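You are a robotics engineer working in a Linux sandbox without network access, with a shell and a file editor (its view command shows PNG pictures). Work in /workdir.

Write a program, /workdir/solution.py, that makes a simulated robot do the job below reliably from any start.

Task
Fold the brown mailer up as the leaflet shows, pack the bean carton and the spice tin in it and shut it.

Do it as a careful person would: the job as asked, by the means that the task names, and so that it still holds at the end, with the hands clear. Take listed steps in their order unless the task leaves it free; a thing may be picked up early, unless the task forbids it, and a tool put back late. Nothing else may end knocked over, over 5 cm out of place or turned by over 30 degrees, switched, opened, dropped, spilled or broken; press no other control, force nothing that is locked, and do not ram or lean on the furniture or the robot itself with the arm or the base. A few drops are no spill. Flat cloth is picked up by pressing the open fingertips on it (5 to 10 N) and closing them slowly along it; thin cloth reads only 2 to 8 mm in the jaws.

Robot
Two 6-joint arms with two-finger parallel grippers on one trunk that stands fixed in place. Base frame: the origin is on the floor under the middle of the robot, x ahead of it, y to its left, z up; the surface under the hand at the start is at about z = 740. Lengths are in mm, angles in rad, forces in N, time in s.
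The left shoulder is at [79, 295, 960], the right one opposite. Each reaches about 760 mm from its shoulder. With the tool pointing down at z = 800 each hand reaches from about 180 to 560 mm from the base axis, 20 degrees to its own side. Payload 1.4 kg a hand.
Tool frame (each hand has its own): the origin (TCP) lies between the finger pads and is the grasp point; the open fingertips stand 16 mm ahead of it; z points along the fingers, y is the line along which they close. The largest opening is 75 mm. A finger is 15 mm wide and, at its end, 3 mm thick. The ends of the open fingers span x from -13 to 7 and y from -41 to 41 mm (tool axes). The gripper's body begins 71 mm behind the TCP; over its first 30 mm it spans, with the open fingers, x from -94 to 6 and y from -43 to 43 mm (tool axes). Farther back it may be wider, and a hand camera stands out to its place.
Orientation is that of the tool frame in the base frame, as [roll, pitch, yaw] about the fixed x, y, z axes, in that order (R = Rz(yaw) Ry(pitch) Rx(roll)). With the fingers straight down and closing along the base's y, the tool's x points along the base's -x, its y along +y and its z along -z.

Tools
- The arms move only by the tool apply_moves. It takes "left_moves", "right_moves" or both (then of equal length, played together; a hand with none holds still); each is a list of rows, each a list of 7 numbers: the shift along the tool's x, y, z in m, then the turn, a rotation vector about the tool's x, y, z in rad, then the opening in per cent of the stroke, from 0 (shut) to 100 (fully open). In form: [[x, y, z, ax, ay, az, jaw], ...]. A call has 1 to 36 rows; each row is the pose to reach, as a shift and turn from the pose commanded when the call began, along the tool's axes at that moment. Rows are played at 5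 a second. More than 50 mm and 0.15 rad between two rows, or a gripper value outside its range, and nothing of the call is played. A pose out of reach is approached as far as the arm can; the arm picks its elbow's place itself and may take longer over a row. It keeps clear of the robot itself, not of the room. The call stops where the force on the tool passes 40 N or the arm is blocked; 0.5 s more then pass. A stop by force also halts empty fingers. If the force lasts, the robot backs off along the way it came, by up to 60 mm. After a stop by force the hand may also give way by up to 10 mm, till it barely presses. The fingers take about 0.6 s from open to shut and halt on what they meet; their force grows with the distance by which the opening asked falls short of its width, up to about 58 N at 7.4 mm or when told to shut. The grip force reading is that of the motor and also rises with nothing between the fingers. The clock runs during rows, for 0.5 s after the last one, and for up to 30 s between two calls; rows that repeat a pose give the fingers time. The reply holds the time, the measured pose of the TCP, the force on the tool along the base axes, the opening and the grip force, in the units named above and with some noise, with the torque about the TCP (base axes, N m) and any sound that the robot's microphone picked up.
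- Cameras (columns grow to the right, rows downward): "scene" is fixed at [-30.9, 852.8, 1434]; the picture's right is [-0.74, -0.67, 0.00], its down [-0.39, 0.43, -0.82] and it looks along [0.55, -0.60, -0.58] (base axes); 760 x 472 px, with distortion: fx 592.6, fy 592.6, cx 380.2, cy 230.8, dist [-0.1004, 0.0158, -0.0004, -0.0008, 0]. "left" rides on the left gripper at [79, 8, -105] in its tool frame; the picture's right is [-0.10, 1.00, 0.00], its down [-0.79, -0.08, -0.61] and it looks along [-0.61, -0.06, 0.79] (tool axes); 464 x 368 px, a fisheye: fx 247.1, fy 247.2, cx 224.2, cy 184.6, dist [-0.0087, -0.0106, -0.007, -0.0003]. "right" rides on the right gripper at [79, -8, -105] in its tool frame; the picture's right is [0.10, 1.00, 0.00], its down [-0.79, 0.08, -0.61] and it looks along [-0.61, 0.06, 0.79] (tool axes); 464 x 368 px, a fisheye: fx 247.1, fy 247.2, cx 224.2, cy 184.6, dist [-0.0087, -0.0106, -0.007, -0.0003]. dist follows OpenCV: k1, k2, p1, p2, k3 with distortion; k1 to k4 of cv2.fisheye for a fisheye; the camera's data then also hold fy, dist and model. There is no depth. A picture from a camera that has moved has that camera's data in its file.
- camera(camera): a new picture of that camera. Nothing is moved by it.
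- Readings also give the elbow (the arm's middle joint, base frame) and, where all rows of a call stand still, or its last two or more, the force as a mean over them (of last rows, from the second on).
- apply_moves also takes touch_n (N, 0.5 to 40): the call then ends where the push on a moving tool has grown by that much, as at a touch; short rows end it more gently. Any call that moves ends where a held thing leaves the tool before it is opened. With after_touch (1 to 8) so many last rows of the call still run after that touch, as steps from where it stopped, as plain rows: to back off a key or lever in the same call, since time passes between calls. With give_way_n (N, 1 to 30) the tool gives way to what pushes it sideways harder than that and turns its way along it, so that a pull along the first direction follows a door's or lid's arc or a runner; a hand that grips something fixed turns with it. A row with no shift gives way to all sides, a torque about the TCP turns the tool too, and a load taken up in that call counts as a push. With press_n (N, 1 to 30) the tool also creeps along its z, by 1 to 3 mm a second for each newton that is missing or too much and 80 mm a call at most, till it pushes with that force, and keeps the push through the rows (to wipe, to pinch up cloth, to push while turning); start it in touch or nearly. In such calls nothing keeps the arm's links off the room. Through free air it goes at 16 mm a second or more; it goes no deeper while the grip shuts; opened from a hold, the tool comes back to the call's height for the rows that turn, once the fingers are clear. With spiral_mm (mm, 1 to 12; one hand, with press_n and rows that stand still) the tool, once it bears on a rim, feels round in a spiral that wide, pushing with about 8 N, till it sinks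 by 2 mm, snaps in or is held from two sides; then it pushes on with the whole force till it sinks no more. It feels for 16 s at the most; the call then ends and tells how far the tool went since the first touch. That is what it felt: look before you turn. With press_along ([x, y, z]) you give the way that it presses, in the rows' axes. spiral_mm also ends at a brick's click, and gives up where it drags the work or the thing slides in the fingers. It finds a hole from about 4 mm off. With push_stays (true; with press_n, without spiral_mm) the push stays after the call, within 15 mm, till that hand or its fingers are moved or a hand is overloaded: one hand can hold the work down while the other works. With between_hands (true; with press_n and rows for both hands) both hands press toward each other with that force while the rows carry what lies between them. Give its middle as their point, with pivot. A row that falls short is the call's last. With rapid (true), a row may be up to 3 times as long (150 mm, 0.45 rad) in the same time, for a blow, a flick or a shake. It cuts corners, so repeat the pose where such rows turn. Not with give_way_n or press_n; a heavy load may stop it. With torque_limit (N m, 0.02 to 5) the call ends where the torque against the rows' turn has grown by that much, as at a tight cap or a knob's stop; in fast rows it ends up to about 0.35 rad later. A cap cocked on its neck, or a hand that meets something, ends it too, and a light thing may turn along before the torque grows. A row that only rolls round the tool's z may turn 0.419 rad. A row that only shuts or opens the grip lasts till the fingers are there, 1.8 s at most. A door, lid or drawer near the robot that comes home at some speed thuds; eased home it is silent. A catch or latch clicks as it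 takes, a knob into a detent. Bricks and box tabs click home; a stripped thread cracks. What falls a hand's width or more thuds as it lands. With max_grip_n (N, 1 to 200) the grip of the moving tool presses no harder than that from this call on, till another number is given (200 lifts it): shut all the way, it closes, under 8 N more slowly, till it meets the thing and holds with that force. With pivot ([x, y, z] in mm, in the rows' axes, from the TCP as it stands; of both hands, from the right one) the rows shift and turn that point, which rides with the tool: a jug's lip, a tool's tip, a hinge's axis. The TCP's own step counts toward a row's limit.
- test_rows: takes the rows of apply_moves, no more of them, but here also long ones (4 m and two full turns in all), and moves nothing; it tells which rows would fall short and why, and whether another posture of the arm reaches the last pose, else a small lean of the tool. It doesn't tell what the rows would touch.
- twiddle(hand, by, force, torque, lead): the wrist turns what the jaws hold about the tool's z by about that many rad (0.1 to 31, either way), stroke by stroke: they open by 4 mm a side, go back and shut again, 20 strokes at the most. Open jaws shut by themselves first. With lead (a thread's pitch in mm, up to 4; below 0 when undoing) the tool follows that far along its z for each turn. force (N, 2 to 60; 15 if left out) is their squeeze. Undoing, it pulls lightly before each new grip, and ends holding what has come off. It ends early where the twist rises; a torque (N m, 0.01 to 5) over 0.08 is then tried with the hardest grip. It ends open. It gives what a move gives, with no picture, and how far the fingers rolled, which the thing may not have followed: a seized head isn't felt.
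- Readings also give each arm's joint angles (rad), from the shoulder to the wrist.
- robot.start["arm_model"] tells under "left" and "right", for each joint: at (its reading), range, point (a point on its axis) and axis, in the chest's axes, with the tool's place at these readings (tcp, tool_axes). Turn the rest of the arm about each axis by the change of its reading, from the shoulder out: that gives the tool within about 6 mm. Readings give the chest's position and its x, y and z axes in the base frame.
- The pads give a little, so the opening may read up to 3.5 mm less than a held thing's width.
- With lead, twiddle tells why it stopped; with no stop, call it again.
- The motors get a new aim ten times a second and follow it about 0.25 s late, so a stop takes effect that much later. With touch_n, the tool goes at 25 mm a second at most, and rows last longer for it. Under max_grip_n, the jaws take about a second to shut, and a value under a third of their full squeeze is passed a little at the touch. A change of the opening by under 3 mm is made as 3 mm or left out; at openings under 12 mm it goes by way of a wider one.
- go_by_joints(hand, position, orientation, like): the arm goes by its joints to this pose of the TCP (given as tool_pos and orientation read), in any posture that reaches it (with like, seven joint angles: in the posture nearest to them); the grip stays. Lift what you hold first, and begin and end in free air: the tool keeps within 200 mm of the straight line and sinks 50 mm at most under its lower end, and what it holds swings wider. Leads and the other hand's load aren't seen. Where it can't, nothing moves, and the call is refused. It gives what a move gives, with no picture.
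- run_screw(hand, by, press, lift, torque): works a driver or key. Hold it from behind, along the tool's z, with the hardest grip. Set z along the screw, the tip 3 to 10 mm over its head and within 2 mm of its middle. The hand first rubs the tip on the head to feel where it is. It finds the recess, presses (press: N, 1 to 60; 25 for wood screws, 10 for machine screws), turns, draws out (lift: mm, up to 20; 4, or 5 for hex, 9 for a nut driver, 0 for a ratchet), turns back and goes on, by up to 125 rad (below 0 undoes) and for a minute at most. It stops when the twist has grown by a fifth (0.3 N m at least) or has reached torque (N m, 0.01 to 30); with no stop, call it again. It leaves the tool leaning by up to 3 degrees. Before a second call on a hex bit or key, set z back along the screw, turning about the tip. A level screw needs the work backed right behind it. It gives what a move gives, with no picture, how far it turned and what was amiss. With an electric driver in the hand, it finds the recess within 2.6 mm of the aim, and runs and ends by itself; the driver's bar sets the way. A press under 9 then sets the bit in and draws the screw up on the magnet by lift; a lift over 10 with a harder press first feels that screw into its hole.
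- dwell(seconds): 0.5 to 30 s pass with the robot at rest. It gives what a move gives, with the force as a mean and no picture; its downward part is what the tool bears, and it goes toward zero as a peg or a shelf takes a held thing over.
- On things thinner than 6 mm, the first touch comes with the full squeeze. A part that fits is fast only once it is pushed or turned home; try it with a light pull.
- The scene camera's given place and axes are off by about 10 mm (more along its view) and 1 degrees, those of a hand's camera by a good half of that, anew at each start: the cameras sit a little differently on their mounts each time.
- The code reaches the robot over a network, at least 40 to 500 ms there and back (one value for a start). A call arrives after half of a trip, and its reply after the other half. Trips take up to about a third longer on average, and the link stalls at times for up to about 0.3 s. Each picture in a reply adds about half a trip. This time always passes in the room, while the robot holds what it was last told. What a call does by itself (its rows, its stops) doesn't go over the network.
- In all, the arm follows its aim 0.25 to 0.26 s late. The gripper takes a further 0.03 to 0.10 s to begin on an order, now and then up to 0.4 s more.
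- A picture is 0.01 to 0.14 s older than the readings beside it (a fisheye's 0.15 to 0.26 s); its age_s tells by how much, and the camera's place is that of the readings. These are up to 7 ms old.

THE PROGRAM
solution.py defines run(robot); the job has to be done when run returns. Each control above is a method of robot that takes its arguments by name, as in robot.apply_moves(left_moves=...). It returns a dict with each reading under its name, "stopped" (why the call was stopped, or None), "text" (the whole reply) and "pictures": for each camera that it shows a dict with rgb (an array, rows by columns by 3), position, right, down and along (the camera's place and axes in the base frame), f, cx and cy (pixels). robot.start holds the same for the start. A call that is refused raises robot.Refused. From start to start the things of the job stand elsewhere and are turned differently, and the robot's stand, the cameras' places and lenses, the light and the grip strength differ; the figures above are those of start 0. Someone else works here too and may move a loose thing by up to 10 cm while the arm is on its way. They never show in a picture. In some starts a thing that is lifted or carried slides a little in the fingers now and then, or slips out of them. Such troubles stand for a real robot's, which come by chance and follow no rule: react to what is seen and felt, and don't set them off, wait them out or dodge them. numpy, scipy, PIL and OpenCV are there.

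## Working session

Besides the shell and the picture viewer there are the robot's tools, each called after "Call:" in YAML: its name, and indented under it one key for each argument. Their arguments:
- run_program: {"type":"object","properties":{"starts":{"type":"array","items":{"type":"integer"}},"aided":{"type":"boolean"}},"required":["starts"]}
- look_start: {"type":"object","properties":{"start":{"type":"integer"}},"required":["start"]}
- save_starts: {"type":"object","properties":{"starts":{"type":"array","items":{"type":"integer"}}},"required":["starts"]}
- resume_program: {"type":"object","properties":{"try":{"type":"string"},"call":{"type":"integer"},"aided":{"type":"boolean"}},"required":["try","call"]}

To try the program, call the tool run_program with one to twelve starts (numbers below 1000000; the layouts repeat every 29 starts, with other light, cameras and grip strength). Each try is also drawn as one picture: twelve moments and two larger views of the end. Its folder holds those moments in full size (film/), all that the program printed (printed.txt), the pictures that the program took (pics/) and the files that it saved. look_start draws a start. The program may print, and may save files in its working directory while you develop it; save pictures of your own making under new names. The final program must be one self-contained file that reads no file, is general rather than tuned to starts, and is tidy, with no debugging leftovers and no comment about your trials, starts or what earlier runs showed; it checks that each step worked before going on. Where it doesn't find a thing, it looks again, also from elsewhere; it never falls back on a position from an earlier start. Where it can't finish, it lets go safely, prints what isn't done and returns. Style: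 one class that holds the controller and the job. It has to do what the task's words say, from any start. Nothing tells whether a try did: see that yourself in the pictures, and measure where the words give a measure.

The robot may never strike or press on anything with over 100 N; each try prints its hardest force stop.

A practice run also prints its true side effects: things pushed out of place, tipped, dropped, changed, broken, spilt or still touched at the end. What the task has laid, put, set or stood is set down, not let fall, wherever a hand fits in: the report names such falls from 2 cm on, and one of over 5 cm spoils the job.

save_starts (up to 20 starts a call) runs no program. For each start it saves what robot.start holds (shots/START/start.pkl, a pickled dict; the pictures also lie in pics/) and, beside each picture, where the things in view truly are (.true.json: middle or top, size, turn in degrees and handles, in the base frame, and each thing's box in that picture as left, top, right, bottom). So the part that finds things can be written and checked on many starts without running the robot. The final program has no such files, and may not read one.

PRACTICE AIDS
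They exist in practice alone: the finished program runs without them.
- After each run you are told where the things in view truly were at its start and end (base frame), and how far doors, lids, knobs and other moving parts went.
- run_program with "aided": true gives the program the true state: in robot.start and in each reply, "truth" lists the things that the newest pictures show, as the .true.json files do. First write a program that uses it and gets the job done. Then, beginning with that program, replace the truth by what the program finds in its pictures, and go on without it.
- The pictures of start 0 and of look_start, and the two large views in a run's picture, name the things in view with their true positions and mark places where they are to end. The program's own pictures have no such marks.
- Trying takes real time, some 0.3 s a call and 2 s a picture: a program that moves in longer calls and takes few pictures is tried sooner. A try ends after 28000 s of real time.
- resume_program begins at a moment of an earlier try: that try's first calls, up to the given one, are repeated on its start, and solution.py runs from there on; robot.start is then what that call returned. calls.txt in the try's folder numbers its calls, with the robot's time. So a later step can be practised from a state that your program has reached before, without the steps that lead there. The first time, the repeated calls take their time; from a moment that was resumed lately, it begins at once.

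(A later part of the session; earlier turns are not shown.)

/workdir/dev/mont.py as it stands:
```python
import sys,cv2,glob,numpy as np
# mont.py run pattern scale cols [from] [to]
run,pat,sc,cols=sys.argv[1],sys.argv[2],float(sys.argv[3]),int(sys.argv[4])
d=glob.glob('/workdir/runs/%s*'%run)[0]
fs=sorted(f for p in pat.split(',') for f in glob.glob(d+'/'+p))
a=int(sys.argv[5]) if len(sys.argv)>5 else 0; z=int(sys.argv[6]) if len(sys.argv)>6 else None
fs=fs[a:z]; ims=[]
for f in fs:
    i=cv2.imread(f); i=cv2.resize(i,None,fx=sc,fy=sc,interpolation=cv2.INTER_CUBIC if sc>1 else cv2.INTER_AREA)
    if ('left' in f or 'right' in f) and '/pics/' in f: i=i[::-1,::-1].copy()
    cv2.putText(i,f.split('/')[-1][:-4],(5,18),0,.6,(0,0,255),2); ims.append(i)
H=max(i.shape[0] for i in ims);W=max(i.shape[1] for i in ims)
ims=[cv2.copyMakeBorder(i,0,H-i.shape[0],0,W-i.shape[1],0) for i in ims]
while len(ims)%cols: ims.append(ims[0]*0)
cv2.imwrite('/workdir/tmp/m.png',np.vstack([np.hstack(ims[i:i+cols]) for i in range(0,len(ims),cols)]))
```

```bash
cd /workdir && cat src/30_motion.py; ls runs/138_start104/pics/*.png | tail -60 | xargs -n1 basename | tr '\n' ' '
```

```text
class Packer:
    """The controller and the job."""

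    def __init__(self, robot):
        self.robot = robot
        self.reply = robot.start
        self.arms = {hand: self.new_arm(hand) for hand in HANDS}
        self.box = BENCH
        self.folds = dict.fromkeys(HINGES, 0.0)
        self.places = {}
        self.table = self.area = self.edge = None
        self.room = np.full(PLAN.shape[:2], 99.0)
        self.tabs, self.packed = Counter(), set()
        self.pinned, self.tries = None, Counter()
        self.assign('right')

    # ---- Arms

    def new_arm(self, hand):
        model, chest = self.reply['arm_model'][hand], vec(*self.reply['chest position'])
        read, picture = self.read_pose(hand), self.reply['pictures'][hand]
        arm = SimpleNamespace(
            zero=np.array(model['at'])[JOINTS], limits=np.array(model['range'])[JOINTS],
            points=np.array(model['point'])[JOINTS] + chest,
            axes=np.array([unit(model['axis'][joint]) for joint in JOINTS]),
            tool=pose(orthonormal(np.transpose(model['tool_axes'])), model['tcp'] + chest),
            mount=inv(read) @ camera_pose(picture), grey=np.zeros(3),
            lens=vec(picture['f'], picture['cx'], picture['cy'], *picture['dist']),
            bias=np.zeros(6), offset=np.zeros(3), shift=np.zeros(3), drift=np.zeros(6), told=read)
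        arm.q = arm.pull = self.read_joints(hand)
        arm.way = Way(read[:3, :3], apply(read, TIP), np.zeros(3), STROKE)
        return arm

    def read_pose(self, hand):
        axes = Rotation.from_euler('xyz', self.reply[hand + '_orientation']).as_matrix()
        return pose(axes, self.reply[hand + '_tool_pos'])

    def read_joints(self, hand):
        return np.array(self.reply[hand + '_joint angles'])[JOINTS]

    def read_force(self, hand):
        return np.array(self.reply.get(hand + '_mean force', self.reply[hand + '_wrist_force']))

    def read_gap(self, hand):
        return self.reply[hand + '_finger_gap']

    def tool_pose(self, hand):
        """Where the tool truly is, as far as is known."""
        arm = self.arms[hand]
        return pose(origin=arm.shift) @ forward(arm, self.read_joints(hand) + arm.bias)

    def call(self, control, **arguments):
        self.reply = getattr(self.robot, control)(**arguments)
        self.tabs[self.mirror[0]] += self.reply['text'].count('click')
        return self.reply

    def picture(self, camera):
        return self.robot.camera(camera=camera)['pictures'][camera]

    def reaches(self, hand, way, margin=.2):
        """Whether the hand gets to the way well within its joints' ranges and off the trunk."""
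        arm = self.arms[hand]
        if ((WRIST[:, :3] - TIP) @ way.axes[0] + way.tip[0] - WRIST[:, 3]).min() < TRUNK:
            return False
        way = shifted(way, 12 * unit(way.tip - arm.points[1]))
        q = inverse(arm, way)
        return (q is not None and np.abs(arm.limits.T - q).min() > margin
                and norm(way_at(arm, q).axes - way.axes) < .01)

    def command(self, arm, way):
        """The pose to ask of the soft joints so that the tips get to the way with its force."""
        q = inverse(arm, way, arm.q)
        if q is None:
            raise Snag('a pose is out of reach')
        wrench = np.r_[way.force, np.cross(way.axes @ TIP, way.force)]
        pull = q + jacobian(*chain(arm, q)).T @ wrench / 1000 / STIFFNESS
        arm.drift = np.clip(arm.drift + (pull - arm.pull) / (.4 * FRICTION), -1, 1)
        arm.q, arm.pull, arm.way = q, pull, way
        return forward(arm, pull - arm.bias + SAG + FRICTION * arm.drift)

    def settle(self, hand):
        """Take the place where the hand has got to as its aim."""
        arm = self.arms[hand]
        arm.q = arm.pull = self.read_joints(hand) + arm.bias
        arm.way = shifted(way_at(arm, arm.q), -arm.shift)._replace(gap=arm.way.gap)

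    def legs(self, ways):
        """Per leg of the ways, each moving hand's aim; a pin answers the working hand's push."""
        last = {hand: self.arms[hand].way for hand in HANDS}
        for index in range(max(map(len, ways.values()))):
            leg = {}
            for hand, path in ways.items():
                way = path[min(index, len(path) - 1)]
                leg[hand] = way._replace(tip=way.tip - self.arms[hand].shift,
                                         gap=last[hand].gap if way.gap is None else way.gap)
            if self.pinned and self.helper not in ways:
                answer = leg[self.worker].force * [-.6, -.6, 0] - self.pinned * UP
                leg[self.helper] = last[self.helper]._replace(force=answer)
            last.update(leg)
            yield leg

    def play(self, ways, step=30, hold=0, **options):
        """Move the hands through their ways together, by at most step a row."""
        rows = []
        for leg in self.legs(ways):
            starts = {hand: self.arms[hand].way for hand in leg}
            count = max(max(norm(b.tip - a.tip) / step, norm(unspin(a.axes.T @ b.axes)) / .13,
                            norm(b.force - a.force) / 5, .5)
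                        for a, b in zip(starts.values(), leg.values()))
            for share in np.linspace(0, 1, int(np.ceil(count - .01)) + 1)[1:]:
                row = {}
                for hand in leg:
                    way = blend(starts[hand], leg[hand], share)
                    row[hand] = self.command(self.arms[hand], way), way.gap
                rows += self.bridge(rows[-1] if rows else None, row)
        rows += rows[-1:] * hold
        for _ in range(12):
            rows = self.bridge(None, rows[0]) + rows[1:]
            rows = rows[self.send(rows[:36], options):]
            if not rows:
                return
        raise Snag('a pose is out of reach')

    def bridge(self, before, row):
        """The row, after as many rows as the controller needs between it and the one before."""
        starts = {hand: before[hand][0] if before else self.arms[hand].told for hand in row}
        steps = {hand: untwist(inv(starts[hand]) @ row[hand][0]) for hand in row}
        count = 1 + int(max(max(norm(s[:3]) / 48, norm(s[3:]) / .145) for s in steps.values()))
        return [{hand: (starts[hand] @ twist(steps[hand] * index / count), row[hand][1])
                 for hand in row} for index in range(1, count + 1)]

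    def send(self, rows, options):
        """Play rows of poses and gaps; gives how many were played."""
        poses = {hand: [self.arms[hand].told] + [row[hand][0] for row in rows] for hand in rows[0]}
        reply = self.call('apply_moves', **options, **{
            hand + '_moves': [[*untwist(inv(poses[hand][0]) @ row[hand][0]) / np.repeat([1000, 1], 3),
                               np.clip(100 * row[hand][1] / STROKE, 0, 100)] for row in rows]
            for hand in poses})
        if reply['stopped']:
            for hand in HANDS:
                self.arms[hand].told = self.read_pose(hand)
            slipped = re.search(r'row (\d+).*held thing left', reply['text'])
            if not slipped:
                raise Snag(reply['stopped'])
            return max(1, int(slipped[1]))
        count, lacks = len(rows), dict.fromkeys(poses, 0)
        for hand, row, mm, rad in re.findall(SHORTFALL, reply['text']):
            count, lacks[hand] = int(row), float(mm) + 200 * float(rad)
        for hand in poses:
            before, step = poses[hand][count - 1], untwist(inv(poses[hand][count - 1]) @ poses[hand][count])
            share = 1 - lacks[hand] / (norm(step[:3]) + 200 * norm(step[3:]) + 1e-6)
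            self.arms[hand].told = before @ twist(max(0, share) * step)
        if count == len(rows) and max(lacks.values()) > 20:
            raise Snag('a pose is out of reach')
        return count

    def surfaces(self):
        """Points all over the mailer and the items, as they are known to stand."""
        points = [apply(self.box, placed(FACES, list(panel_frames(self.folds).values())))]
        return np.concatenate(points + [apply(place, block(item).points)
                                        for item, place in self.places.items() if place is not None])

    def clearance(self, hand, load):
        """A function that tells how near the arm comes to anything at given joint angles."""
        arm, other = self.arms[hand], self.arms[HANDS[hand == 'left']]
        others, sizes = balls(other, other.q, other.way.gap)
        things = KDTree(self.surfaces())

        def at(q):
            middles, radii = balls(arm, q, arm.way.gap)
            radii[-1] += load
            gaps = np.minimum(things.query(middles)[0], (cdist(middles, others) - sizes).min(1))
            x, _, z = middles[6:].T
            near = [z - TABLE, np.hypot(np.maximum(x - 157, 0), np.maximum(z - 1000, 0)),
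                    lookup(self.room, cells(middles[6:]), 99) + np.maximum(z - TABLE - 300, 30)]
            gaps[6:] = np.min([gaps[6:], *near], 0)
            return (gaps - radii).min()

        return at

    def find_path(self, hand, way, load):
        """Joint angles that lead to the way, the shortest of the paths that keep best clear."""
        arm, clearance = self.arms[hand], self.clearance(hand, load)
        nodes = [arm.q, inverse(arm, shifted(way, -arm.shift))]
        if nodes[1] is None:
            raise Snag('a pose is out of reach')
        tried = {}
        while True:
            lengths = cdist(nodes * LEVERS, nodes * LEVERS) + 1
            for edge, cost in tried.items():
                lengths[edge] = lengths[edge[::-1]] = lengths[edge] + cost
            before = shortest_path(lengths, indices=1, return_predecessors=True)[1]
            edges = [(0, before[0])]
            while edges[-1][1] != 1:
                edges.append((edges[-1][1], before[edges[-1][1]]))
            fresh = [edge for edge in edges if edge not in tried]
            for a, b in fresh:
                steps = np.linspace(nodes[a], nodes[b], 2 + int(lengths[a, b] / 20))
                cramps = [max(0, 22 - clearance(q)) ** 2 for q in steps]
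                tried[a, b] = tried[b, a] = np.mean(cramps) * lengths[a, b] / 8
            if len(nodes) == 2 and tried[0, 1] > 30:
                nodes += self.detours(arm, nodes)
            elif not fresh:
                return np.concatenate([
                    np.linspace(nodes[a], nodes[b], 2 + int(norm((nodes[a] - nodes[b]) * LEVERS) / 32))[1:]
                    for a, b in edges])

    def detours(self, arm, ends):
        """Joint angles with the hand drawn back, up or to its own side from both ends of a move."""
        nodes, side = [], vec(0, np.sign(arm.points[0, 1]), 0)
        for q in (*ends, np.mean(ends, 0)):
            way = way_at(arm, q)
            nodes += [inverse(arm, shifted(way, up * UP - back * way.axes[:, 2] + out * side), q)
                      for back, up, out in DETOURS]
            nodes += [np.clip(q - rise * vec(0, .3, .3, -.3, 0, 0), *(arm.limits + (.15, -.15)).T)
                      for rise in (1, 2)]
        return [q for q in nodes if q is not None]

    def jump(self, hand, way, load=0):
        """Go to a way through free air, with a load that reaches this far round the fingertips."""
        arm = self.arms[hand]
        gap = arm.way.gap if way.gap is None else min(way.gap, arm.way.gap)
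        path = [way_at(arm, q)._replace(gap=gap) for q in self.find_path(hand, way, load)]
        self.play({hand: path + [way]}, step=45)

    def withdraw(self):
        """Ease off, let go and draw the hands back along their fingers, the working one first."""
        for hand in (self.worker, self.helper):
            self.settle(hand)
            arm, gap = self.arms[hand], self.read_gap(hand)
            way = shifted(arm.way, arm.shift)._replace(gap=min(STROKE, gap + 26) if gap > 1.5 else 0)
            with suppress(Snag):
                self.play({hand: [way]}, hold=2, max_grip_n=200)
                for distance in (50, 80, 110)[:1 if way.tip[2] > TABLE + 90 else 3]:
                    self.play({hand: [shifted(way, distance * (.3 * UP - way.axes[:, 2]))]}, step=20)
            self.pinned = None
        for hand in HANDS:
            self.settle(hand)

    # ---- Moves in the mailer's frame

    def assign(self, worker, side=1):
        """Name the working hand; with side -1 all ways are mirrored to the mailer's left."""
        self.worker, self.helper = worker, HANDS[worker == 'left']
        self.mirror = vec(side, 1, 1)

    def way(self, axes, tip, force=(0, 0, 0), gap=None):
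        frame = self.box[:3, :3] * self.mirror
        return Way(frame @ axes * self.mirror[[1, 0, 2]], apply(self.box, tip * self.mirror),
                   frame @ force, gap)

    def work(self, *ways, **options):
        self.play({self.worker: ways}, **options)

    def help(self, *ways, **options):
        self.play({self.helper: ways}, **options)

    def let_go(self, gap):
        """Open the working hand where it is."""
        arm = self.arms[self.worker]
        self.work(shifted(arm.way, arm.shift)._replace(gap=gap), hold=2, max_grip_n=200)

    def tip(self, hand):
        return apply(inv(self.box) @ self.tool_pose(hand), TIP) * self.mirror

    def land(self, hand, way):
        """Lower the fingertips onto the surface on which the way lies, and learn their height."""
        self.play({hand: [way._replace(tip=way.tip + 7 * UP)]})
        for depth in range(-3, 16, 2):
            self.play({hand: [way._replace(tip=way.tip - depth * UP)]}, step=3, hold=1)
            height = apply(self.tool_pose(hand), TIP)[2] - way.tip[2]
            push = self.read_force(hand)[2]
            if push > 9 or (push > 4.5 and height + depth > 2.5):
                self.arms[hand].shift = self.arms[hand].shift - (height + .07 * push) * UP
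                return
        raise Snag('the fingers have met no surface')

    def bear_down(self, hand, way, push):
        """Press the fingertips on a surface; gives the force to ask for that push."""
        arm = self.arms[hand]
        self.land(hand, way)
        self.settle(hand)
        anchor = arm.way._replace(tip=arm.way.tip + arm.shift)
        self.play({hand: [anchor._replace(force=-.6 * push * UP)]}, hold=1)
        asked = push * np.clip(.6 * push / max(self.read_force(hand)[2], 1), .5, 1.5)
        self.play({hand: [anchor._replace(force=-asked * UP)]}, hold=1)
        return asked

    def pin(self, axes, x, y, push=20):
        """Hold the mailer's floor down with the helping hand while the other one works."""
        self.jump(self.helper, self.way(axes, (x, y, 50), gap=0))
        self.pinned = self.bear_down(self.helper, self.way(axes, (x, y, 3)), push)

    def let_up(self, hand, height=25):
        arm = self.arms[hand]
        eased = arm.way._replace(tip=arm.way.tip + arm.shift, force=np.zeros(3))
        self.play({hand: [eased, eased._replace(tip=eased.tip + height * UP)]})

    def unpin(self, height=25):
        self.pinned = None
        self.let_up(self.helper, height)
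366_left.png 370_left.png 376_right.png 380_right.png 393_left.png 397_left.png 402_right.png 406_right.png 430_left.png 434_left.png 439_right.png 443_right.png 467_left.png 471_left.png 476_right.png 480_right.png 523_left.png 527_left.png 532_right.png 536_right.png 589_left.png 593_left.png 598_right.png 602_right.png 628_left.png 632_left.png 638_right.png 642_right.png 713_left.png 717_left.png 722_right.png 726_right.png 731_right.png 743_right.png 759_left.png 763_left.png 768_right.png 772_right.png 777_left.png 794_left.png 809_left.png 813_left.png 818_right.png 822_right.png 836_left.png 840_left.png 845_right.png 849_right.png 906_left.png 910_left.png 915_right.png 919_right.png 932_left.png 936_left.png 941_right.png 945_right.png 972_left.png 976_left.png 981_right.png 985_right.png 
```

```bash
cd /workdir && cat src/40_look.py
```

```text
    # ---- Looking

    def view(self, hand):
        """A picture from the hand at rest."""
        self.call('dwell', seconds=.5)
        return self.develop(SimpleNamespace(hand=hand, rgb=self.picture(hand)['rgb'],
                                            q=self.read_joints(hand), gap=self.read_gap(hand)))

    def develop(self, view):
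        """Give the view its camera's pose and its colours, as far as the hand is known."""
        arm = self.arms[view.hand]
        view.lens, view.camera = arm.lens, camera_at(arm, view.q)
        view.hidden = hand_mask(view.rgb.shape[:2], arm.lens, arm.mount, view.gap)
        view.tones = tones(view.rgb) - arm.grey[:, None, None]
        return view

    def calibrate(self, views):
        """Learn from views of the flat blank where it lies and where the hands truly are."""
        def arms_with(change):
            return {hand: corrected(self.arms[hand], own)
                    for hand, own in zip(HANDS, np.split(change[3:], 2))}

        def arrange(change):
            arms, blank = arms_with(change), nudged(box, *change[:3]) @ pose(origin=1.5 * UP)
            return ([(arm.lens, [inv(arm.mount)]) for arm in arms.values()]
                    + [(arms[view.hand].lens, [inv(camera_at(arms[view.hand], view.q)) @ blank])
                       for view in views])

        sights = []
        for hand, arm in self.arms.items():
            own = [view for view in views if view.hand == hand]
            sights.append(finger_sight(own))
            change, _ = fit_edges(sights[-1:], lambda change: [(arm.lens, [inv(twist(change) @ arm.mount)])],
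                                  MOUNT_SPREAD, (28, 14, 7, 3))
            arm.mount = twist(change) @ arm.mount
            arm.grey = arm.grey + table_tone([self.develop(view) for view in own])
        views = [self.develop(view) for view in views]
        box, _ = best_poses(plan_scores(plan_evidence(views, 'brown'), BLANK))[0]
        sights += [(likeness(view, 'brown'), MAILER) for view in views]
        change, agreed = fit_edges(sights, arrange, np.r_[30, 30, 6, ARM_SPREAD, ARM_SPREAD],
                                   (36, 24, 16, 10, 6, 3, 3))
        self.box, self.arms = nudged(box, *change[:3]), arms_with(change)
        return agreed

    def look_around(self, hand, spots):
        """Views from spots that are given for the left hand."""
        side, views = 1 if hand == 'left' else -1, []
        for x, y, z, azimuth, tilt in spots:
            self.jump(hand, Way(aim(side * azimuth, tilt), vec(x, side * y, z), np.zeros(3), None))
            views.append(self.view(hand))
        self.stand_by(hand)
        return views

    def stand_by(self, hand):
        self.jump(hand, Way(aim(0, 0), vec(310, 330 if hand == 'left' else -330, 940), np.zeros(3), None))

    def survey(self):
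        """Find the blank, the table's free top and the items."""
        self.stand_by('right')
        for _ in range(3):
            arms = deepcopy(self.arms)
            views = [view for hand in HANDS for view in self.look_around(hand, SURVEY)]
            if self.calibrate(views) > .6:
                break
            for hand in HANDS:
                self.arms[hand] = arms[hand]
                self.arms[hand].told = self.read_pose(hand)
        else:
            raise Snag('the blank is not to be seen')
        for hand in HANDS:
            self.settle(hand)
        self.map_table([self.develop(view) for view in views])
        self.choose_places()

    def map_table(self, views):
        """Find the items, and chart how far the table's edges and the furniture are."""
        table, self.edge = bare_table(views, covered([self.box], BLANK))
        ahead = PLAN[..., 0] - self.edge
        self.area = grown(table, 130) & (ahead > -20)
        for item in ITEMS:
            self.places[item] = self.locate(item, views, self.area)
            if self.places[item] is not None:
                table = table | grown(covered([self.places[item]], [footprint(item)]), 45)
        holes = cv2.connectedComponents(np.uint8(table == 0))[1]
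        table = table | (np.bincount(holes.ravel())[holes] < 1200)
        self.table = depth_in(table & (ahead > 0))
        self.room = depth_in(table | (ahead < 70)) - depth_in((table == 0) & (ahead >= 70))

    def locate(self, item, views, area):
        """Where the item lies on this area of the table, as the views show it, or None."""
        def seen_as(view, change):
            return inv(view.camera) @ nudged(place, *change)

        for marks in guises(item):
            scores = [plan_scores(np.where(area, plan_evidence(views, mark.colour, mark.height), -1),
                                  mark.outlines) for mark in marks]
            for place, score in best_poses(np.average(scores, 0, [mark.area for mark in marks])):
                change, agreed = fit_marks(marks, views, seen_as, vec(10, 10, 10), (12, 8, 4, 3))
                if min(score, agreed) > .33 and score + agreed > .85:
                    return nudged(place, *change)

    def vantage(self, hand, target, offset):
        """A way from which the camera, about the offset from the target, has it in clear view."""
        arm = self.arms[hand]
        for drop, share in product((0, 30, 60), np.linspace(0, 1, 9)):
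            spot = target + offset - drop * UP
            spot = spot + share * (vec(310, arm.points[0, 1], spot[2]) - spot)
            ray = target - spot
            axes = aim(np.degrees(np.arctan2(ray[1], ray[0])),
                       np.degrees(np.arctan2(norm(ray[:2]), -ray[2])) - 16)
            way = Way(axes, spot + axes @ (TIP - arm.mount[:3, 3]), np.zeros(3), STROKE)
            if self.reaches(hand, way, .12):
                return way
        raise Snag('there is no place to look from')

    def view_mailer(self):
        """Views of the whole mailer from both sides."""
        points = apply(self.box, placed(MAILER, list(panel_frames(self.folds).values())))
        middle, views = (points.min(0) + points.max(0)) / 2, []
        for hand, side in zip(HANDS, SIDES):
            self.stand_by(HANDS[side > 0])
            for x, y, z in ((-170, 90, 360), (-100, 260, 375)):
                offset = vec(max(x, 250 - middle[0]), side * y, TABLE + z - middle[2])
                self.jump(hand, self.vantage(hand, middle, offset))
                self.play({hand: [shifted(self.arms[hand].way, self.arms[hand].shift)]}, hold=1)
                views.append(self.view(hand))
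        return views

    def inspect(self, hinges):
        """See where the mailer is, how these hinges stand and what lies in it."""
        for _ in range(2):
            expected, views = self.box, self.view_mailer()
            box, folds, agreed = fit_mailer(views, self.box, self.folds, hinges)
            if agreed < .35:
                box, folds, agreed = fit_mailer(views, self.box, self.folds, HINGES)
            if agreed < .25:
                raise Snag('the mailer is not to be made out')
            self.box, self.folds = box, folds
            if self.off(expected) < 60:
                break
        for side in filter(self.rolled, SIDES):
            self.folds.update(dict.fromkeys([*side_wall(side), *ears(side), *WALLS.values()], 89.7))
        for item in ITEMS:
            if self.places[item] is None and self.rolled(1) and any(
                    shown_inside(marks[-1], view, self.box) > .2 for marks in guises(item) for view in views):
                self.packed.add(item)

    def height(self, name):
        """How high the far edge of a panel stands above the table."""
        outline = solid(PANELS[name][3])
        far = outline[norm(np.cross(outline - PANELS[name][1], PANELS[name][2]), axis=1).argmax()]
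        return apply(panel_frames(self.folds)[name], far)[2] - 1.5
```

```bash
cd /workdir && ls runs/138_start104/pics/1???_*.png | xargs -n1 basename | tr '\n' ' '; python3 dev/mont.py 138_start104 'pics/840_left.png,pics/845_right.png,pics/910_left.png,pics/915_right.png,pics/936_left.png,pics/941_right.png,pics/976_left.png,pics/981_right.png,pics/100?_*.png,pics/101?_*.png,pics/102?_*.png' .7 4; cat src/10_model.py
```

```text
1011_left.png 1015_left.png 1021_right.png 1025_right.png 1037_left.png 1041_left.png 1046_right.png 1050_right.png 1063_left.png 1067_left.png 1072_right.png 1076_right.png 1081_left.png 1085_left.png 1090_right.png 1094_right.png 1106_left.png 1110_left.png 1116_right.png 1120_right.png 1125_left.png 1129_left.png 1134_right.png 1138_right.png 1150_left.png 1154_left.png 1159_right.png 1163_right.png 1169_left.png 1173_left.png 1178_right.png 1182_right.png 1194_left.png 1198_left.png 1203_right.png 1207_right.png 1212_left.png 1216_left.png 1221_right.png 1225_right.png 1238_left.png 1242_left.png 1247_right.png 1251_right.png 1256_left.png 1260_left.png 1265_right.png 1269_right.png def orthonormal(matrix):
    left, _, right = np.linalg.svd(matrix)
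    return left @ right


def camera_pose(picture):
    axes = np.c_[picture['right'], picture['down'], picture['along']]
    return pose(orthonormal(axes), picture['position'])


def mirrored(outline):
    return [(-x, y) for x, y in outline[::-1]]


def make_panels():
    """Each panel's parent, a point and the axis of its hinge, and its outline in the blank."""
    middle = {
        'floor': (None, 0, [(103.3, -61.6), (103.3, 61.6)]),
        'front': ('floor', -61.6, [(10, -129), (100, -129), (100, -61.6)]),
        'back': ('floor', 61.7, [(100, 61.7), (100, 129.6)]),
        'lid': ('back', 129.6, [(92, 129.6), (92, 249.3)]),
        'tuck': ('lid', 249.3, [(86, 249.3), (86, 292), (81, 304), (69, 310.5)])}
    sides = {
        'front ear': ('front', 100, [(100, -128), (131, -125), (155.5, -112), (155.5, -67),
                                     (100, -66)]),
        'back ear': ('back', 100, [(100, 66), (155.5, 67), (155.5, 112), (131, 125), (100, 128)]),
        'wing': ('lid', 92, [(92, 133), (110, 140.2), (122.3, 149.5), (133.3, 161.5), (143, 174.8),
                             (149, 185), (149, 222), (92, 243)]),
        'outer': ('floor', 103.3, [(103.3, -62), (171.3, -62), (171.3, 62), (103.3, 62)]),
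        'ridge': ('outer', 171.3, [(171.3, -58.5), (178, -58.5), (178, 58.5), (171.3, 58.5)]),
        'inner': ('ridge', 178, [(178, -58.5), (242, -55.7), (242, -45), (245, -42), (245, -23),
                                 (242, -20), (242, 20), (245, 23), (245, 42), (242, 45),
                                 (242, 55.7), (178, 58.5)])}
    panels = {name: (parent, vec(0, y, 0), vec(np.sign(y), 0, 0), np.array(half + mirrored(half)))
              for name, (parent, y, half) in middle.items()}
    for name, (parent, x, outline) in sides.items():
        for side in (1, -1):
            panels[name, side] = ((parent, side) if parent in sides else parent,
                                  vec(side * x, 0, 0), vec(0, -side, 0),
                                  np.array(outline if side > 0 else mirrored(outline)))
    return panels


PANELS = make_panels()
HINGES = list(PANELS)[1:]
WALLS = {-1: 'front', 1: 'back'}
SPOTS = [vec(x, y, 3) for x, y in ((0, -75), (0, 0), (0, 70), (0, 135), (0, 190), (0, 245),
                                   (-120, 0), (120, 0), (-180, 0), (180, 0))]   # to slide the blank by
BENCH = flat_pose(435, 0, -90)
BERTH = flat_pose(423, 0, -90)
STATION = 410           # at this x, a side of the blank can rise past the robot's mounting plate
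BOWS = [vec(x, side * y) for x, y in ((0, 0), (0, 50), (-25, 100), (-40, 150)) for side in (-1, 1)]
UNDER_LID = ((57, 335, 60), (57, 330, 7), (57, 275, 7), (70, 262, 60), (74, 240, 105), (74, 214, 133),
             (74, 191, 98), (72, 155, 45), (67, 139, 23), (63, 124, 9))    # lean, y and z
WALL_ROOM = [(-47, -190), (60, -190), (140, 330), (140, 400), (20, 460), (-47, 460)]
SIDE_ROOM = [(226, -125), (385, -58), (385, 45), (305, 95)]    # what the hands sweep, low down


def panel_frames(folds):
    """Each panel's middle plane in the mailer's frame."""
    frames = {'floor': pose(origin=1.5 * UP)}
    for name in HINGES:
        parent, point, axis, _ = PANELS[name]
        frames[name] = frames[parent] @ hinged(point, axis, folds[name])
    return frames


def side_wall(side):
    return [(name, side) for name in ('outer', 'ridge', 'inner')]


def ears(side):
    return [(f'{wall} ear', side) for wall in WALLS.values()]


def between(start, goal):
    """Poses on the table that lead from the start to the goal in small steps."""
    turn = wrap(yaw_of(goal) - yaw_of(start))
    count = 1 + int(max(norm(goal[:3, 3] - start[:3, 3]), 3.5 * abs(turn)) / 14)
    return [pose(rz(turn * share) @ start[:3, :3], (start + share * (goal - start))[:3, 3])
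            for share in np.linspace(0, 1, count + 1)]


def across(lean, tilt=10):
    """Fingers that close along the mailer's y, leaning to its front by lean and to its left."""
    return rx(-lean) @ aim(180, tilt)


def along(lean, tilt):
    """Fingers that close along the mailer's x, leaning to its left by lean and to its back."""
    return ry(lean) @ aim(90, tilt)


def in_plane(slant):
    """Fingers that straddle the lid or the tuck from above, slanting in from its right side."""
    return rz(-slant) @ rx(90)


OVER = 138              # from this angle on, the finger that bends a wall also holds the floor down
PIN = along(0, 40)      # the bulk of a hand that pins the floor thus faces the lid

Item = namedtuple('Item', 'name colour size corner hand tilt berth lean squeeze')
PRINTS = {'bean carton': (
    ('black', [vec(*middle) + 5.6 * np.transpose(cos_sin(np.arange(0, 360, 30)))
               for middle in ((-2, 13), (10.5, 17.3), (23, 13))]),
    ('blue', [np.array([(-55, -27.3), (-33.5, -27.3), (-33.5, 27.3), (-55, 27.3)])]))}
ITEMS = (Item('spice tin', 'red', (76, 50, 18), 5, 'right', 35, (58, 6, 90), -9, 16),
         Item('bean carton', 'cream', (110, 55, 23), .5, 'left', 22, (-27, 17, 0), 17, 11))

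Step = namedtuple('Step', 'name done act hinges')
TRIES = 5

Flap = namedtuple('Flap', 'name spot inset slants push lean')
WING = Flap(('wing', 1), (134, 181), 0, (55, 72), 4, 9)
TUCK = Flap('tuck', (30, 294), 10, (45, 45), 6.5, 6)
CLAMP = WING._replace(spot=(114, 194), slants=(72, 72))
```

View /workdir/tmp/m.png

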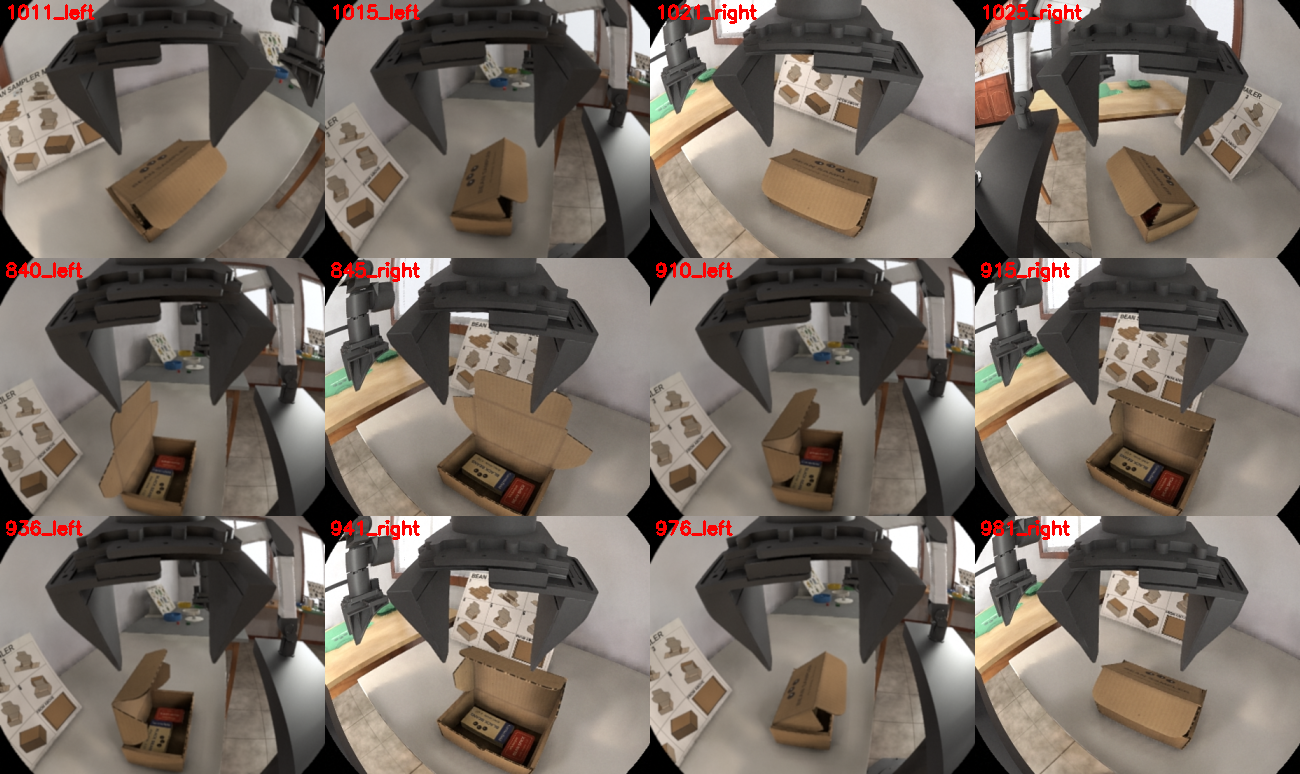

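```bash
cd /workdir && ls runs/138_start100/pics/ | grep png | sort -n | tail -75 | tr '\n' ' '; cat src/20_sight.py | sed -n '1,152p'
```

```text
962_left.png 967_right.png 971_right.png 977_left.png 980_left.png 983_left.png 986_left.png 991_left.png 1008_left.png 1011_left.png 1014_left.png 1017_left.png 1022_left.png 1041_left.png 1044_left.png 1047_left.png 1050_left.png 1055_left.png 1072_left.png 1075_left.png 1078_left.png 1081_left.png 1087_left.png 1112_left.png 1116_left.png 1121_right.png 1125_right.png 1130_left.png 1133_left.png 1136_left.png 1140_left.png 1145_left.png 1162_left.png 1165_left.png 1168_left.png 1171_left.png 1176_left.png 1194_left.png 1197_left.png 1201_left.png 1204_left.png 1209_left.png 1226_left.png 1229_left.png 1232_left.png 1235_left.png 1240_left.png 1265_left.png 1269_left.png 1274_right.png 1278_right.png 1283_left.png 1286_left.png 1289_left.png 1292_left.png 1297_left.png 1315_left.png 1318_left.png 1321_left.png 1324_left.png 1330_left.png 1348_left.png 1351_left.png 1354_left.png 1357_left.png 1362_left.png 1379_left.png 1382_left.png 1385_left.png 1388_left.png 1393_left.png 1418_left.png 1422_left.png 1427_right.png 1431_right.png def solid(points):
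    return np.c_[points, np.zeros(len(points))][:, :3]


def hull(points):
    return cv2.convexHull(np.float32(points[:, :2]))[:, 0]


def sampled(corners, step=4.0):
    """Points along a closed outline."""
    corners = solid(corners)
    sides = []
    for a, b in zip(corners, np.roll(corners, -1, 0)):
        count = int(np.ceil(norm(b - a) / step))
        sides.append(a + np.outer(np.arange(count) + .5, b - a) / count)
    return np.concatenate(sides)


def shape_of(outlines, thickness=0, step=4.0):
    """Faces for the edge search: points along their outlines, and the face that owns each."""
    rims = [sampled(outline, step) for outline in outlines]
    owners = np.repeat(np.arange(len(rims)), [len(rim) for rim in rims])
    return Shape(np.concatenate(rims), owners, thickness)


def filled(outlines, step):
    """Points along the outlines and all over their faces, and the face that owns each."""
    faces = []
    for outline in outlines:
        grid = product(*map(np.arange, outline.min(0) + step / 2, outline.max(0), (step, step)))
        inner = [point for point in grid if cv2.pointPolygonTest(np.float32(outline), point, False) > 0]
        faces.append(np.r_[sampled(outline, step), solid(np.reshape(inner, (-1, 2)))])
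    return Shape(np.concatenate(faces), np.repeat(np.arange(len(faces)), list(map(len, faces))), 0)


def footprint(item):
    """The item's outline from above, with its corners cut off."""
    x, y, cut = item.size[0] / 2, item.size[1] / 2, item.corner
    half = [(x - cut, -y), (x, cut - y), (x, y - cut), (x - cut, y)]
    return np.array(half + mirrored(half))


def block(item):
    corners, height = footprint(item), item.size[2]
    sides = [[(*a, 0), (*b, 0), (*b, height), (*a, height)]
             for a, b in zip(corners, np.roll(corners, 1, 0))]
    return shape_of([[(*corner, height) for corner in corners], *sides], step=2.5)


def guises(item):
    """The sets of marks by which the item is known: what is printed on its top, and its body."""
    def mark(colour, outlines, height, shape=None):
        shape = shape or shape_of([solid(outline) + height * UP for outline in outlines], step=2.5)
        area = sum(cv2.contourArea(np.float32(outline)) for outline in outlines)
        return Mark(colour, outlines, height, shape, area)

    printed = [mark(*part, item.size[2]) for part in PRINTS.get(item.name, ())]
    body = [mark(item.colour, [footprint(item)], item.size[2] / 2, block(item))]
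    return [printed, body] if printed else [body]


def finger_outline(side):
    """A finger of the open hand as its camera sees it."""
    inner = [(-42.6, 0, -40), (-22.2, 0, -10), (-15.4, 0, 0), (-11, 0, 5), (-3.5, 0, 12),
             (5, 0, 16.3)]
    outer = [(5, 2, 16.3), (6.5, 2.95, 14.5), (6.5, 4.8, 5), (6.5, 7.3, -10), (6.5, 10.9, -20),
             (6.5, 23.4, -50), (6.5, 24.85, -56)]
    return (np.array(inner + outer) + [0, STROKE / 2, 0]) * [1, side, 1]


Shape = namedtuple('Shape', 'points owners thickness')
Mark = namedtuple('Mark', 'colour outlines height shape area')
Match = namedtuple('Match', 'shape normals targets tried')
BLANK = [outline for *_, outline in PANELS.values()]
MAILER = shape_of(BLANK, 3)
FACES = filled(BLANK, 13)
FINGERS = shape_of([finger_outline(1), finger_outline(-1)], step=2)
WOBBLE = vec(.6, .6, .6, .002, .002, .002)      # how far one picture's camera may be off
MOUNT_SPREAD = vec(5, 5, 5, .008, .008, .008)
ARM_SPREAD = np.r_[np.radians([.6, .7, .7, 3.5, 1.5, 2.5]), 2.5, 2.5, 2.5, MOUNT_SPREAD, 2.5, 1.5, 1.5, .004]
HOME = np.radians([-6, 6, 99, 76, 90, -6])      # a posture in which the readings are nearly true
SURVEY = ((310, 330, 960, 0, 0), (400, 330, 1010, 0, 20), (420, 110, 1000, -10, 20),
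          (330, 100, 930, -20, -5), (400, 60, 844, -90, 0), (300, 20, 834, 0, 10),
          (420, 100, 854, 20, -15), (350, 30, 864, -70, -5), (300, 250, 900, 60, 0))


def project(lens, points):
    """Pixels of points that are given in the frame of a fisheye camera."""
    radius = np.hypot(points[..., 0], points[..., 1]) + 1e-9
    angle = np.arctan2(radius, points[..., 2])
    focus, column, row, *bends = lens
    bend = np.polyval([*bends[::-1], 1], np.minimum(angle, 1.2) ** 2)
    return points[..., :2] * (focus * angle * bend / radius)[..., None] + [column, row]


def lookup(image, pixels, outside=np.nan):
    return map_coordinates(image, [pixels[..., 1], pixels[..., 0]], order=1, cval=outside)


def ramp(values, low, high):
    return np.clip((values - low) / (high - low), 0, 1)


def placed(shape, frames):
    frames = np.asarray(frames)[np.minimum(shape.owners, len(frames) - 1)]
    return np.einsum('nij,nj->ni', frames[:, :3, :3], shape.points) + frames[:, :3, 3]


def painted(size, outlines):
    mask = np.zeros(size, np.uint8)
    for outline in outlines:
        cv2.fillPoly(mask, [np.int32(outline * 16)], 1, shift=4)
    return mask


def split(shape, values):
    return np.split(values, np.flatnonzero(np.diff(shape.owners)) + 1)


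def hand_mask(size, lens, mount, gap):
    """The pixels that the camera's own hand hides."""
    finger = np.array([(7, 0, 17), (7, 4, 17), (-4, 0, 13), (-16, 0, 0), (-46, 0, -40),
                       (-94, 0, -57), (7, 26, -56), (7, 0, -56)]) + [0, gap / 2, 0]
    body = np.array([(x, y, z) for x in (7, -94) for y in (-55, 55) for z in (-56, -200)])
    hulls = []
    for corners in (finger, finger * [1, -1, 1], body):
        shares = np.linspace(0, .5, 4)[:, None, None, None]
        points = (shares * corners + (1 - shares) * corners[:, None]).reshape(-1, 3)
        hulls.append(hull(project(lens, apply(inv(mount), points))))
    return cv2.dilate(painted(size, hulls), np.ones((7, 7))) > 0


def tones(rgb):
    """How warm, how red and how light each pixel is."""
    red, green, blue = cv2.split(np.log(cv2.GaussianBlur(np.float32(rgb), (0, 0), .7) + 4))
    return np.array([red - blue, red - green, (red + green + blue) / 3])


def likeness(view, colour):
    """How much each pixel looks like the colour, from 0 to 1; not a number where it is hidden."""
    warm, red, light = view.tones
    unseen = view.hidden | (light < 2.8)
    if colour == 'black':
        darker = cv2.morphologyEx(np.float32(light), cv2.MORPH_BLACKHAT, np.ones((27, 27)))
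        return np.where(unseen, np.nan, ramp(darker, .1, .65))
    share = {'brown': ramp(warm, .03, .39) * ramp(red, .5, .35), 'red': ramp(red, .15, .6),
             'cream': ramp(warm, .03, .22) * ramp(red, .15, .1) + ramp(warm, -.05, -.3),
             'blue': ramp(warm, -.05, -.3)}[colour]
    dark = (light < np.percentile(light, 80) - .8) & (share < .5)
    return np.where(unseen | dark, np.nan, share)
```

```bash
cd /workdir && sed -n '186,400p' src/20_sight.py; cat src/25_track.py
```

```text
def fit_edges(sights, arrange, spreads, windows):
    """The corrections with which shapes best meet their edges in the images.

    A sight is an image and a shape. From corrections of about the size of the spreads, arrange
    gives each sight's lens and its frames in the camera. Also gives the share of edges that agree.
    """
    def setups(scaled):
        return [(lens, twist(wobble * WOBBLE) @ np.asarray(frames)) for (lens, frames), wobble in
                zip(arrange(scaled[:count] * spreads), scaled[count:].reshape(-1, 6))]

    def misfits(scaled):
        return np.concatenate([misfit(match, *setup) for match, setup in zip(matches, setups(scaled))])

    count = len(spreads)
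    scaled = np.zeros(count + 6 * len(sights))
    nudges = block_diag(np.eye(count), np.tile(np.eye(6), len(sights))) / 100
    for window in windows:
        matches = [match_edges(*sight, *setup, window) for sight, setup in zip(sights, setups(scaled))]
        errors = misfits(scaled)
        slopes = np.array([misfits(scaled + nudge) - errors for nudge in nudges]).T * 100
        ends = np.cumsum([len(match.targets) for match in matches])[:-1]
        slopes = np.c_[slopes[:, :count], block_diag(*np.split(slopes[:, count:], ends))]
        step, scatter = np.zeros(len(scaled)), max(.5, window / 5)
        for width in (3, 2, 1, 1):
            left = errors + slopes @ step
            weighted = slopes.T / (4 * scatter ** 2 * (1 + (left / width / scatter) ** 2))
            step = -np.linalg.solve(weighted @ slopes + np.eye(len(step)), weighted @ errors + scaled)
        scaled = scaled + step
    return scaled[:count] * spreads, (np.abs(left) < 1).sum() / max(40, sum(m.tried for m in matches))


PLAN = np.stack(np.meshgrid(np.arange(120, 900, 4.0), np.arange(-680, 640, 4.0), indexing='ij'), -1)


def from_above(view, image, height=0):
    """The image drawn onto the plan of the table."""
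    points = np.dstack([PLAN, np.full(PLAN.shape[:2], TABLE + height)])
    return lookup(image, project(view.lens, apply(inv(view.camera), points)))


def plan_evidence(views, colour, height=0):
    """From 1 where the plan has the colour to -1 where it has not."""
    seen = np.array([from_above(view, likeness(view, colour), height) for view in views])
    return (np.nansum(2 * ramp(seen, .4, .8) - 1, 0) - .05) / (np.isfinite(seen).sum(0) + .1)


def plan_scores(evidence, outlines):
    """How well the outlines cover the evidence, up to 1, at each cell and every 5 degrees of turn."""
    half = int(np.abs(np.concatenate(outlines)).max() / 3.4) + 5
    scores = []
    for yaw in range(0, 360, 5):
        turned = [(outline @ rz(yaw)[:2, :2].T / 4 + half)[:, ::-1] for outline in outlines]
        inside = painted((2 * half + 1,) * 2, turned)
        ring = grown(inside, 16) - grown(inside, 4)
        kernel = (inside / inside.sum() - ring / ring.sum()) / 2
        scores.append(cv2.filter2D(np.float32(evidence), -1, kernel, borderType=cv2.BORDER_REPLICATE))
    return np.array(scores)


def best_poses(scores):
    """The three poses apart from each other that score best, and their scores."""
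    best, yaws = scores.max(0), 5 * scores.argmax(0)
    peaks = sorted(zip(*np.nonzero(best == cv2.dilate(best, np.ones((25, 25))))), key=best.__getitem__)
    return [(flat_pose(*PLAN[peak], yaws[peak]), best[peak]) for peak in peaks[:-4:-1]]


def fit_marks(marks, views, seen_as, spreads, windows):
    """Fit an item by its marks; from a view and corrections, seen_as gives its pose in the camera."""
    def arrange(change):
        return [(view.lens, [seen_as(view, change)]) for view in views] * len(marks)

    return fit_edges([(likeness(view, mark.colour), mark.shape) for mark in marks for view in views],
                     arrange, spreads, windows)


def cells(points):
    return (np.asarray(points)[..., :2] - PLAN[0, 0])[..., ::-1] / 4


def covered(frames, outlines):
    """The cells of the plan that the outlines cover in any of the frames."""
    return painted(PLAN.shape[:2], [cells(apply(frame, solid(outline)))
                                    for frame in frames for outline in outlines])


def depth_in(mask):
    """How far each cell of the plan lies inside the mask."""
    return 4 * cv2.distanceTransform(np.uint8(mask > 0), cv2.DIST_L2, 5)


def grown(mask, margin):
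    return np.uint8(depth_in(mask == 0) <= margin)


def least(field, points):
    """The lowest value that a field over the plan has at the points."""
    return map_coordinates(field, cells(points).T[::-1], order=1, mode='nearest').min()


def bare_table(views, blank):
    """The cells of the plan that show the plain top on which the blank lies, and its near edge."""
    grain = []
    for view in views:
        light = np.float32(view.tones[2])
        fine = np.abs(light - cv2.GaussianBlur(light, (0, 0), 2.5))
        grain.append(from_above(view, np.where(view.hidden, np.nan, fine)))
    grain = np.ma.median(np.ma.masked_invalid(grain), 0).filled(1)
    ahead = PLAN[..., 0]
    edge = ahead[(np.median(grain, 1) > .024) & (ahead[:, 0] < 360)].max(initial=ahead.min())
    plain = (cv2.medianBlur(np.uint8(grain < .03), 5) | grown(blank, 18)) & (ahead > edge)
    labels = cv2.connectedComponents(grown(depth_in(plain) > 32, 32))[1]
    return labels == np.bincount(labels[blank > 0]).argmax(), edge


def nudged(frame, x, y, yaw):
    return pose(rz(yaw) @ frame[:3, :3], frame[:3, 3] + (x, y, 0))


def finger_sight(views):
    light = np.median([view.tones[2] for view in views], 0)
    return -2 * np.exp(light - np.percentile(light, 80)), FINGERS


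def table_tone(views):
    """The warmth and redness of the grey table in these views."""
    warm, red, light = (np.array([from_above(view, np.where(view.hidden, np.nan, view.tones[index]))
                                  for view in views]) for index in range(3))
    table = light > np.nanmedian(light)
    return vec(np.percentile(warm[table], 40), np.percentile(red[table], 40), 0)


def corrected(arm, change):
    """The arm with corrections to its joints' zeros, its place, its camera's mount and its lens."""
    bias, offset, mount, lens = np.split(change, [6, 9, 15])
    offset = offset + (forward(arm, HOME + arm.bias) - forward(arm, HOME + arm.bias + bias))[:3, 3]
    return SimpleNamespace(**{**vars(arm), 'bias': arm.bias + bias, 'offset': arm.offset + offset,
                              'shift': arm.offset + offset, 'mount': twist(mount) @ arm.mount,
                              'lens': arm.lens + np.r_[lens, 0, 0, 0]})


def camera_at(arm, q):
    return pose(origin=arm.offset) @ forward(arm, q + arm.bias) @ arm.mount
RIMS = shape_of(BLANK, step=9)
CORNER = vec(260, 150)
LABELS = np.max([painted((480, 520), [outline + CORNER]) * number
                 for number, outline in enumerate(BLANK, 1)], 0)     # the blank's panels, by the mm
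LOOPS = np.concatenate([np.c_[np.roll(part, 1), np.roll(part, -1)]   # each rim point's neighbours
                        for part in split(RIMS, np.arange(len(RIMS.points)))])
ROLLS = ((0, 0, 0), (45, 10, 0), (50, 40, 65), (90, 90, 90))       # how a side wall may come to rest


def clues(view):
    """The view's brown pixels, counted for, its other pixels, counted against, and its edges."""
    brown = np.nan_to_num(2 * likeness(view, 'brown') - 1)
    down, right = np.gradient(view.tones[2])
    slopes = cv2.GaussianBlur(np.dstack([right ** 2, 2 * right * down, down ** 2]), (0, 0), 1)
    return SimpleNamespace(lens=view.lens, inward=inv(view.camera), brown=np.float32(brown),
                           shown=np.pad(~view.hidden & (view.tones[2] > 2.8), 1),
                           slopes=np.pad(slopes, ((1, 1), (1, 1), (0, 0))))


def in_sight(points, frames):
    """Which of the points no panel hides from the camera, all given in the camera's frame."""
    rays = points @ frames[:, :3, :3]
    eyes = inv(frames)[:, None, :3, 3]
    shares = -eyes[..., 2] / (rays[..., 2] + 1e-9)
    hits = np.clip(eyes[..., :2] + shares[..., None] * rays[..., :2] + CORNER + .5, 0, (519, 479)).astype(int)
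    struck = LABELS[hits[..., 1], hits[..., 0]] == np.arange(1, len(frames) + 1)[:, None]
    return ~(struck & (shares > 0) & (shares < .992)).any(0)


def support(clue, frames):
    """How well the mailer, with its panels in these frames, explains a view; in pixels."""
    frames = clue.inward @ frames
    points = placed(RIMS, frames)
    pixels = project(clue.lens, points)
    mask = painted(clue.brown.shape, split(RIMS, pixels))
    area = cv2.mean(clue.brown, mask)[0] * cv2.countNonZero(mask)
    column, row = np.clip(pixels + 1.5, 0, vec(*clue.shown.shape[::-1]) - 1).astype(int).T
    u, v = (pixels[LOOPS[:, 0]] - pixels[LOOPS[:, 1]]).T / 2
    length = np.hypot(u, v) + 1e-9
    crosswise, lengthwise = (np.sqrt(np.abs((clue.slopes[row, column] * np.c_[a * a, a * b, b * b]).sum(1)))
                             for a, b in ((v, -u), (u, v)))
    edges = (ramp((crosswise - lengthwise) / length, 0, .05) - .3) * length
    return area + 4 * edges[clue.shown[row, column] & in_sight(points, frames)].sum()


def climb(score, state, moves, sizes):
    """The state after steps of these sizes along the moves, for as long as the score rises."""
    best = score(state)
    for size, move, way in product(sizes, moves, (1, -1)):
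        while (value := score(state + way * size * move)) > best:
            best, state = value, state + way * size * move
    return state


def fit_mailer(views, box, folds, hinges):
    """The mailer's pose and folds that best explain the views, and the share of edges that agree.

    It may lie a hand's width from the box given; of its folds, only the hinges named may differ.
    """
    def unpack(state):
        return nudged(box, *state[:3] * (1, 1, .3)), {**folds, **dict(zip(hinges, state[3:]))}

    def framed(state):
        place, angles = unpack(state)
        return place @ np.array(list(panel_frames(angles).values()))

    def score(state):
        frames = framed(state)
        doubt = 3 * np.minimum(np.abs(state - expected)[3:], 40).sum()
        return sum(support(clue, frames) for clue in evidence) - doubt

    def bent(angles):
        return np.r_[state[:3], [angles.get(name, old) for name, old in zip(hinges, state[3:])]]

    def arrange(change):
        frames = framed(state + change)
        return [(clue.lens, clue.inward @ frames) for clue in evidence]

    evidence, expected = list(map(clues, views)), vec(0, 0, 0, *map(folds.get, hinges))
    shifts, bends = np.split(np.eye(len(expected)), [3])
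    grid = product((-70, 0, 70), (-70, 0, 70), range(-140, 141, 70))
    state = max((expected + shift @ shifts for shift in grid), key=score)
    state = climb(score, state, shifts, (24, 12, 6))
    for side in SIDES:
        state = max([state] + [bent(dict(zip(side_wall(side), angles))) for angles in ROLLS], key=score)
    moves = [*shifts, *bends] + [bends[hinges.index(PANELS[name][0])] - bend
                                 for name, bend in zip(hinges, bends) if PANELS[name][0] in hinges]
    for sizes in ((6, 3), (3, 1.5)):
        for name in hinges:
            state = max([state] + [bent({name: angle}) for angle in range(-30, 125, 5)], key=score)
        state = climb(score, state, moves, sizes)
    change, agreed = fit_edges([(likeness(view, 'brown'), MAILER) for view in views], arrange,
                               np.full(len(state), 5.0), (8, 5, 3, 3))
    return *unpack(state + change), agreed


def shown_inside(mark, view, box):
    """How much of a mark's colour the view shows in the open box, as a share of the mark's area."""
    opening, outline = (project(view.lens, apply(inv(view.camera) @ box, points)) for points in (
        sampled(PANELS['floor'][3] * .9) + 66 * UP, solid(mark.outlines[0]) + 22 * UP))
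    coloured = likeness(view, mark.colour)[painted(view.hidden.shape, [opening]) > 0] > .6
    return coloured.sum() / cv2.contourArea(np.float32(outline))
```

```bash
cd /workdir && ls runs/138_start100/pics/ | grep png | sort -n | awk -F_ '$1>700 && $1<985' | tr '\n' ' '; python3 dev/mont.py 138_start100 'pics/80[0-9]_*.png,pics/81[0-9]_*.png,pics/82[0-9]_*.png,pics/79[0-9]_*.png,pics/78[0-9]_*.png' .7 4
```

```text
704_right.png 708_right.png 713_right.png 729_right.png 744_left.png 748_left.png 753_right.png 758_right.png 763_left.png 779_left.png 794_left.png 799_left.png 804_right.png 808_right.png 811_left.png 814_left.png 817_left.png 823_left.png 826_left.png 829_left.png 832_left.png 838_left.png 855_left.png 858_left.png 861_left.png 864_left.png 869_left.png 887_left.png 890_left.png 893_left.png 896_left.png 901_left.png 918_left.png 921_left.png 924_left.png 927_left.png 933_left.png 958_left.png 962_left.png 967_right.png 971_right.png 977_left.png 980_left.png 983_left.png 
```

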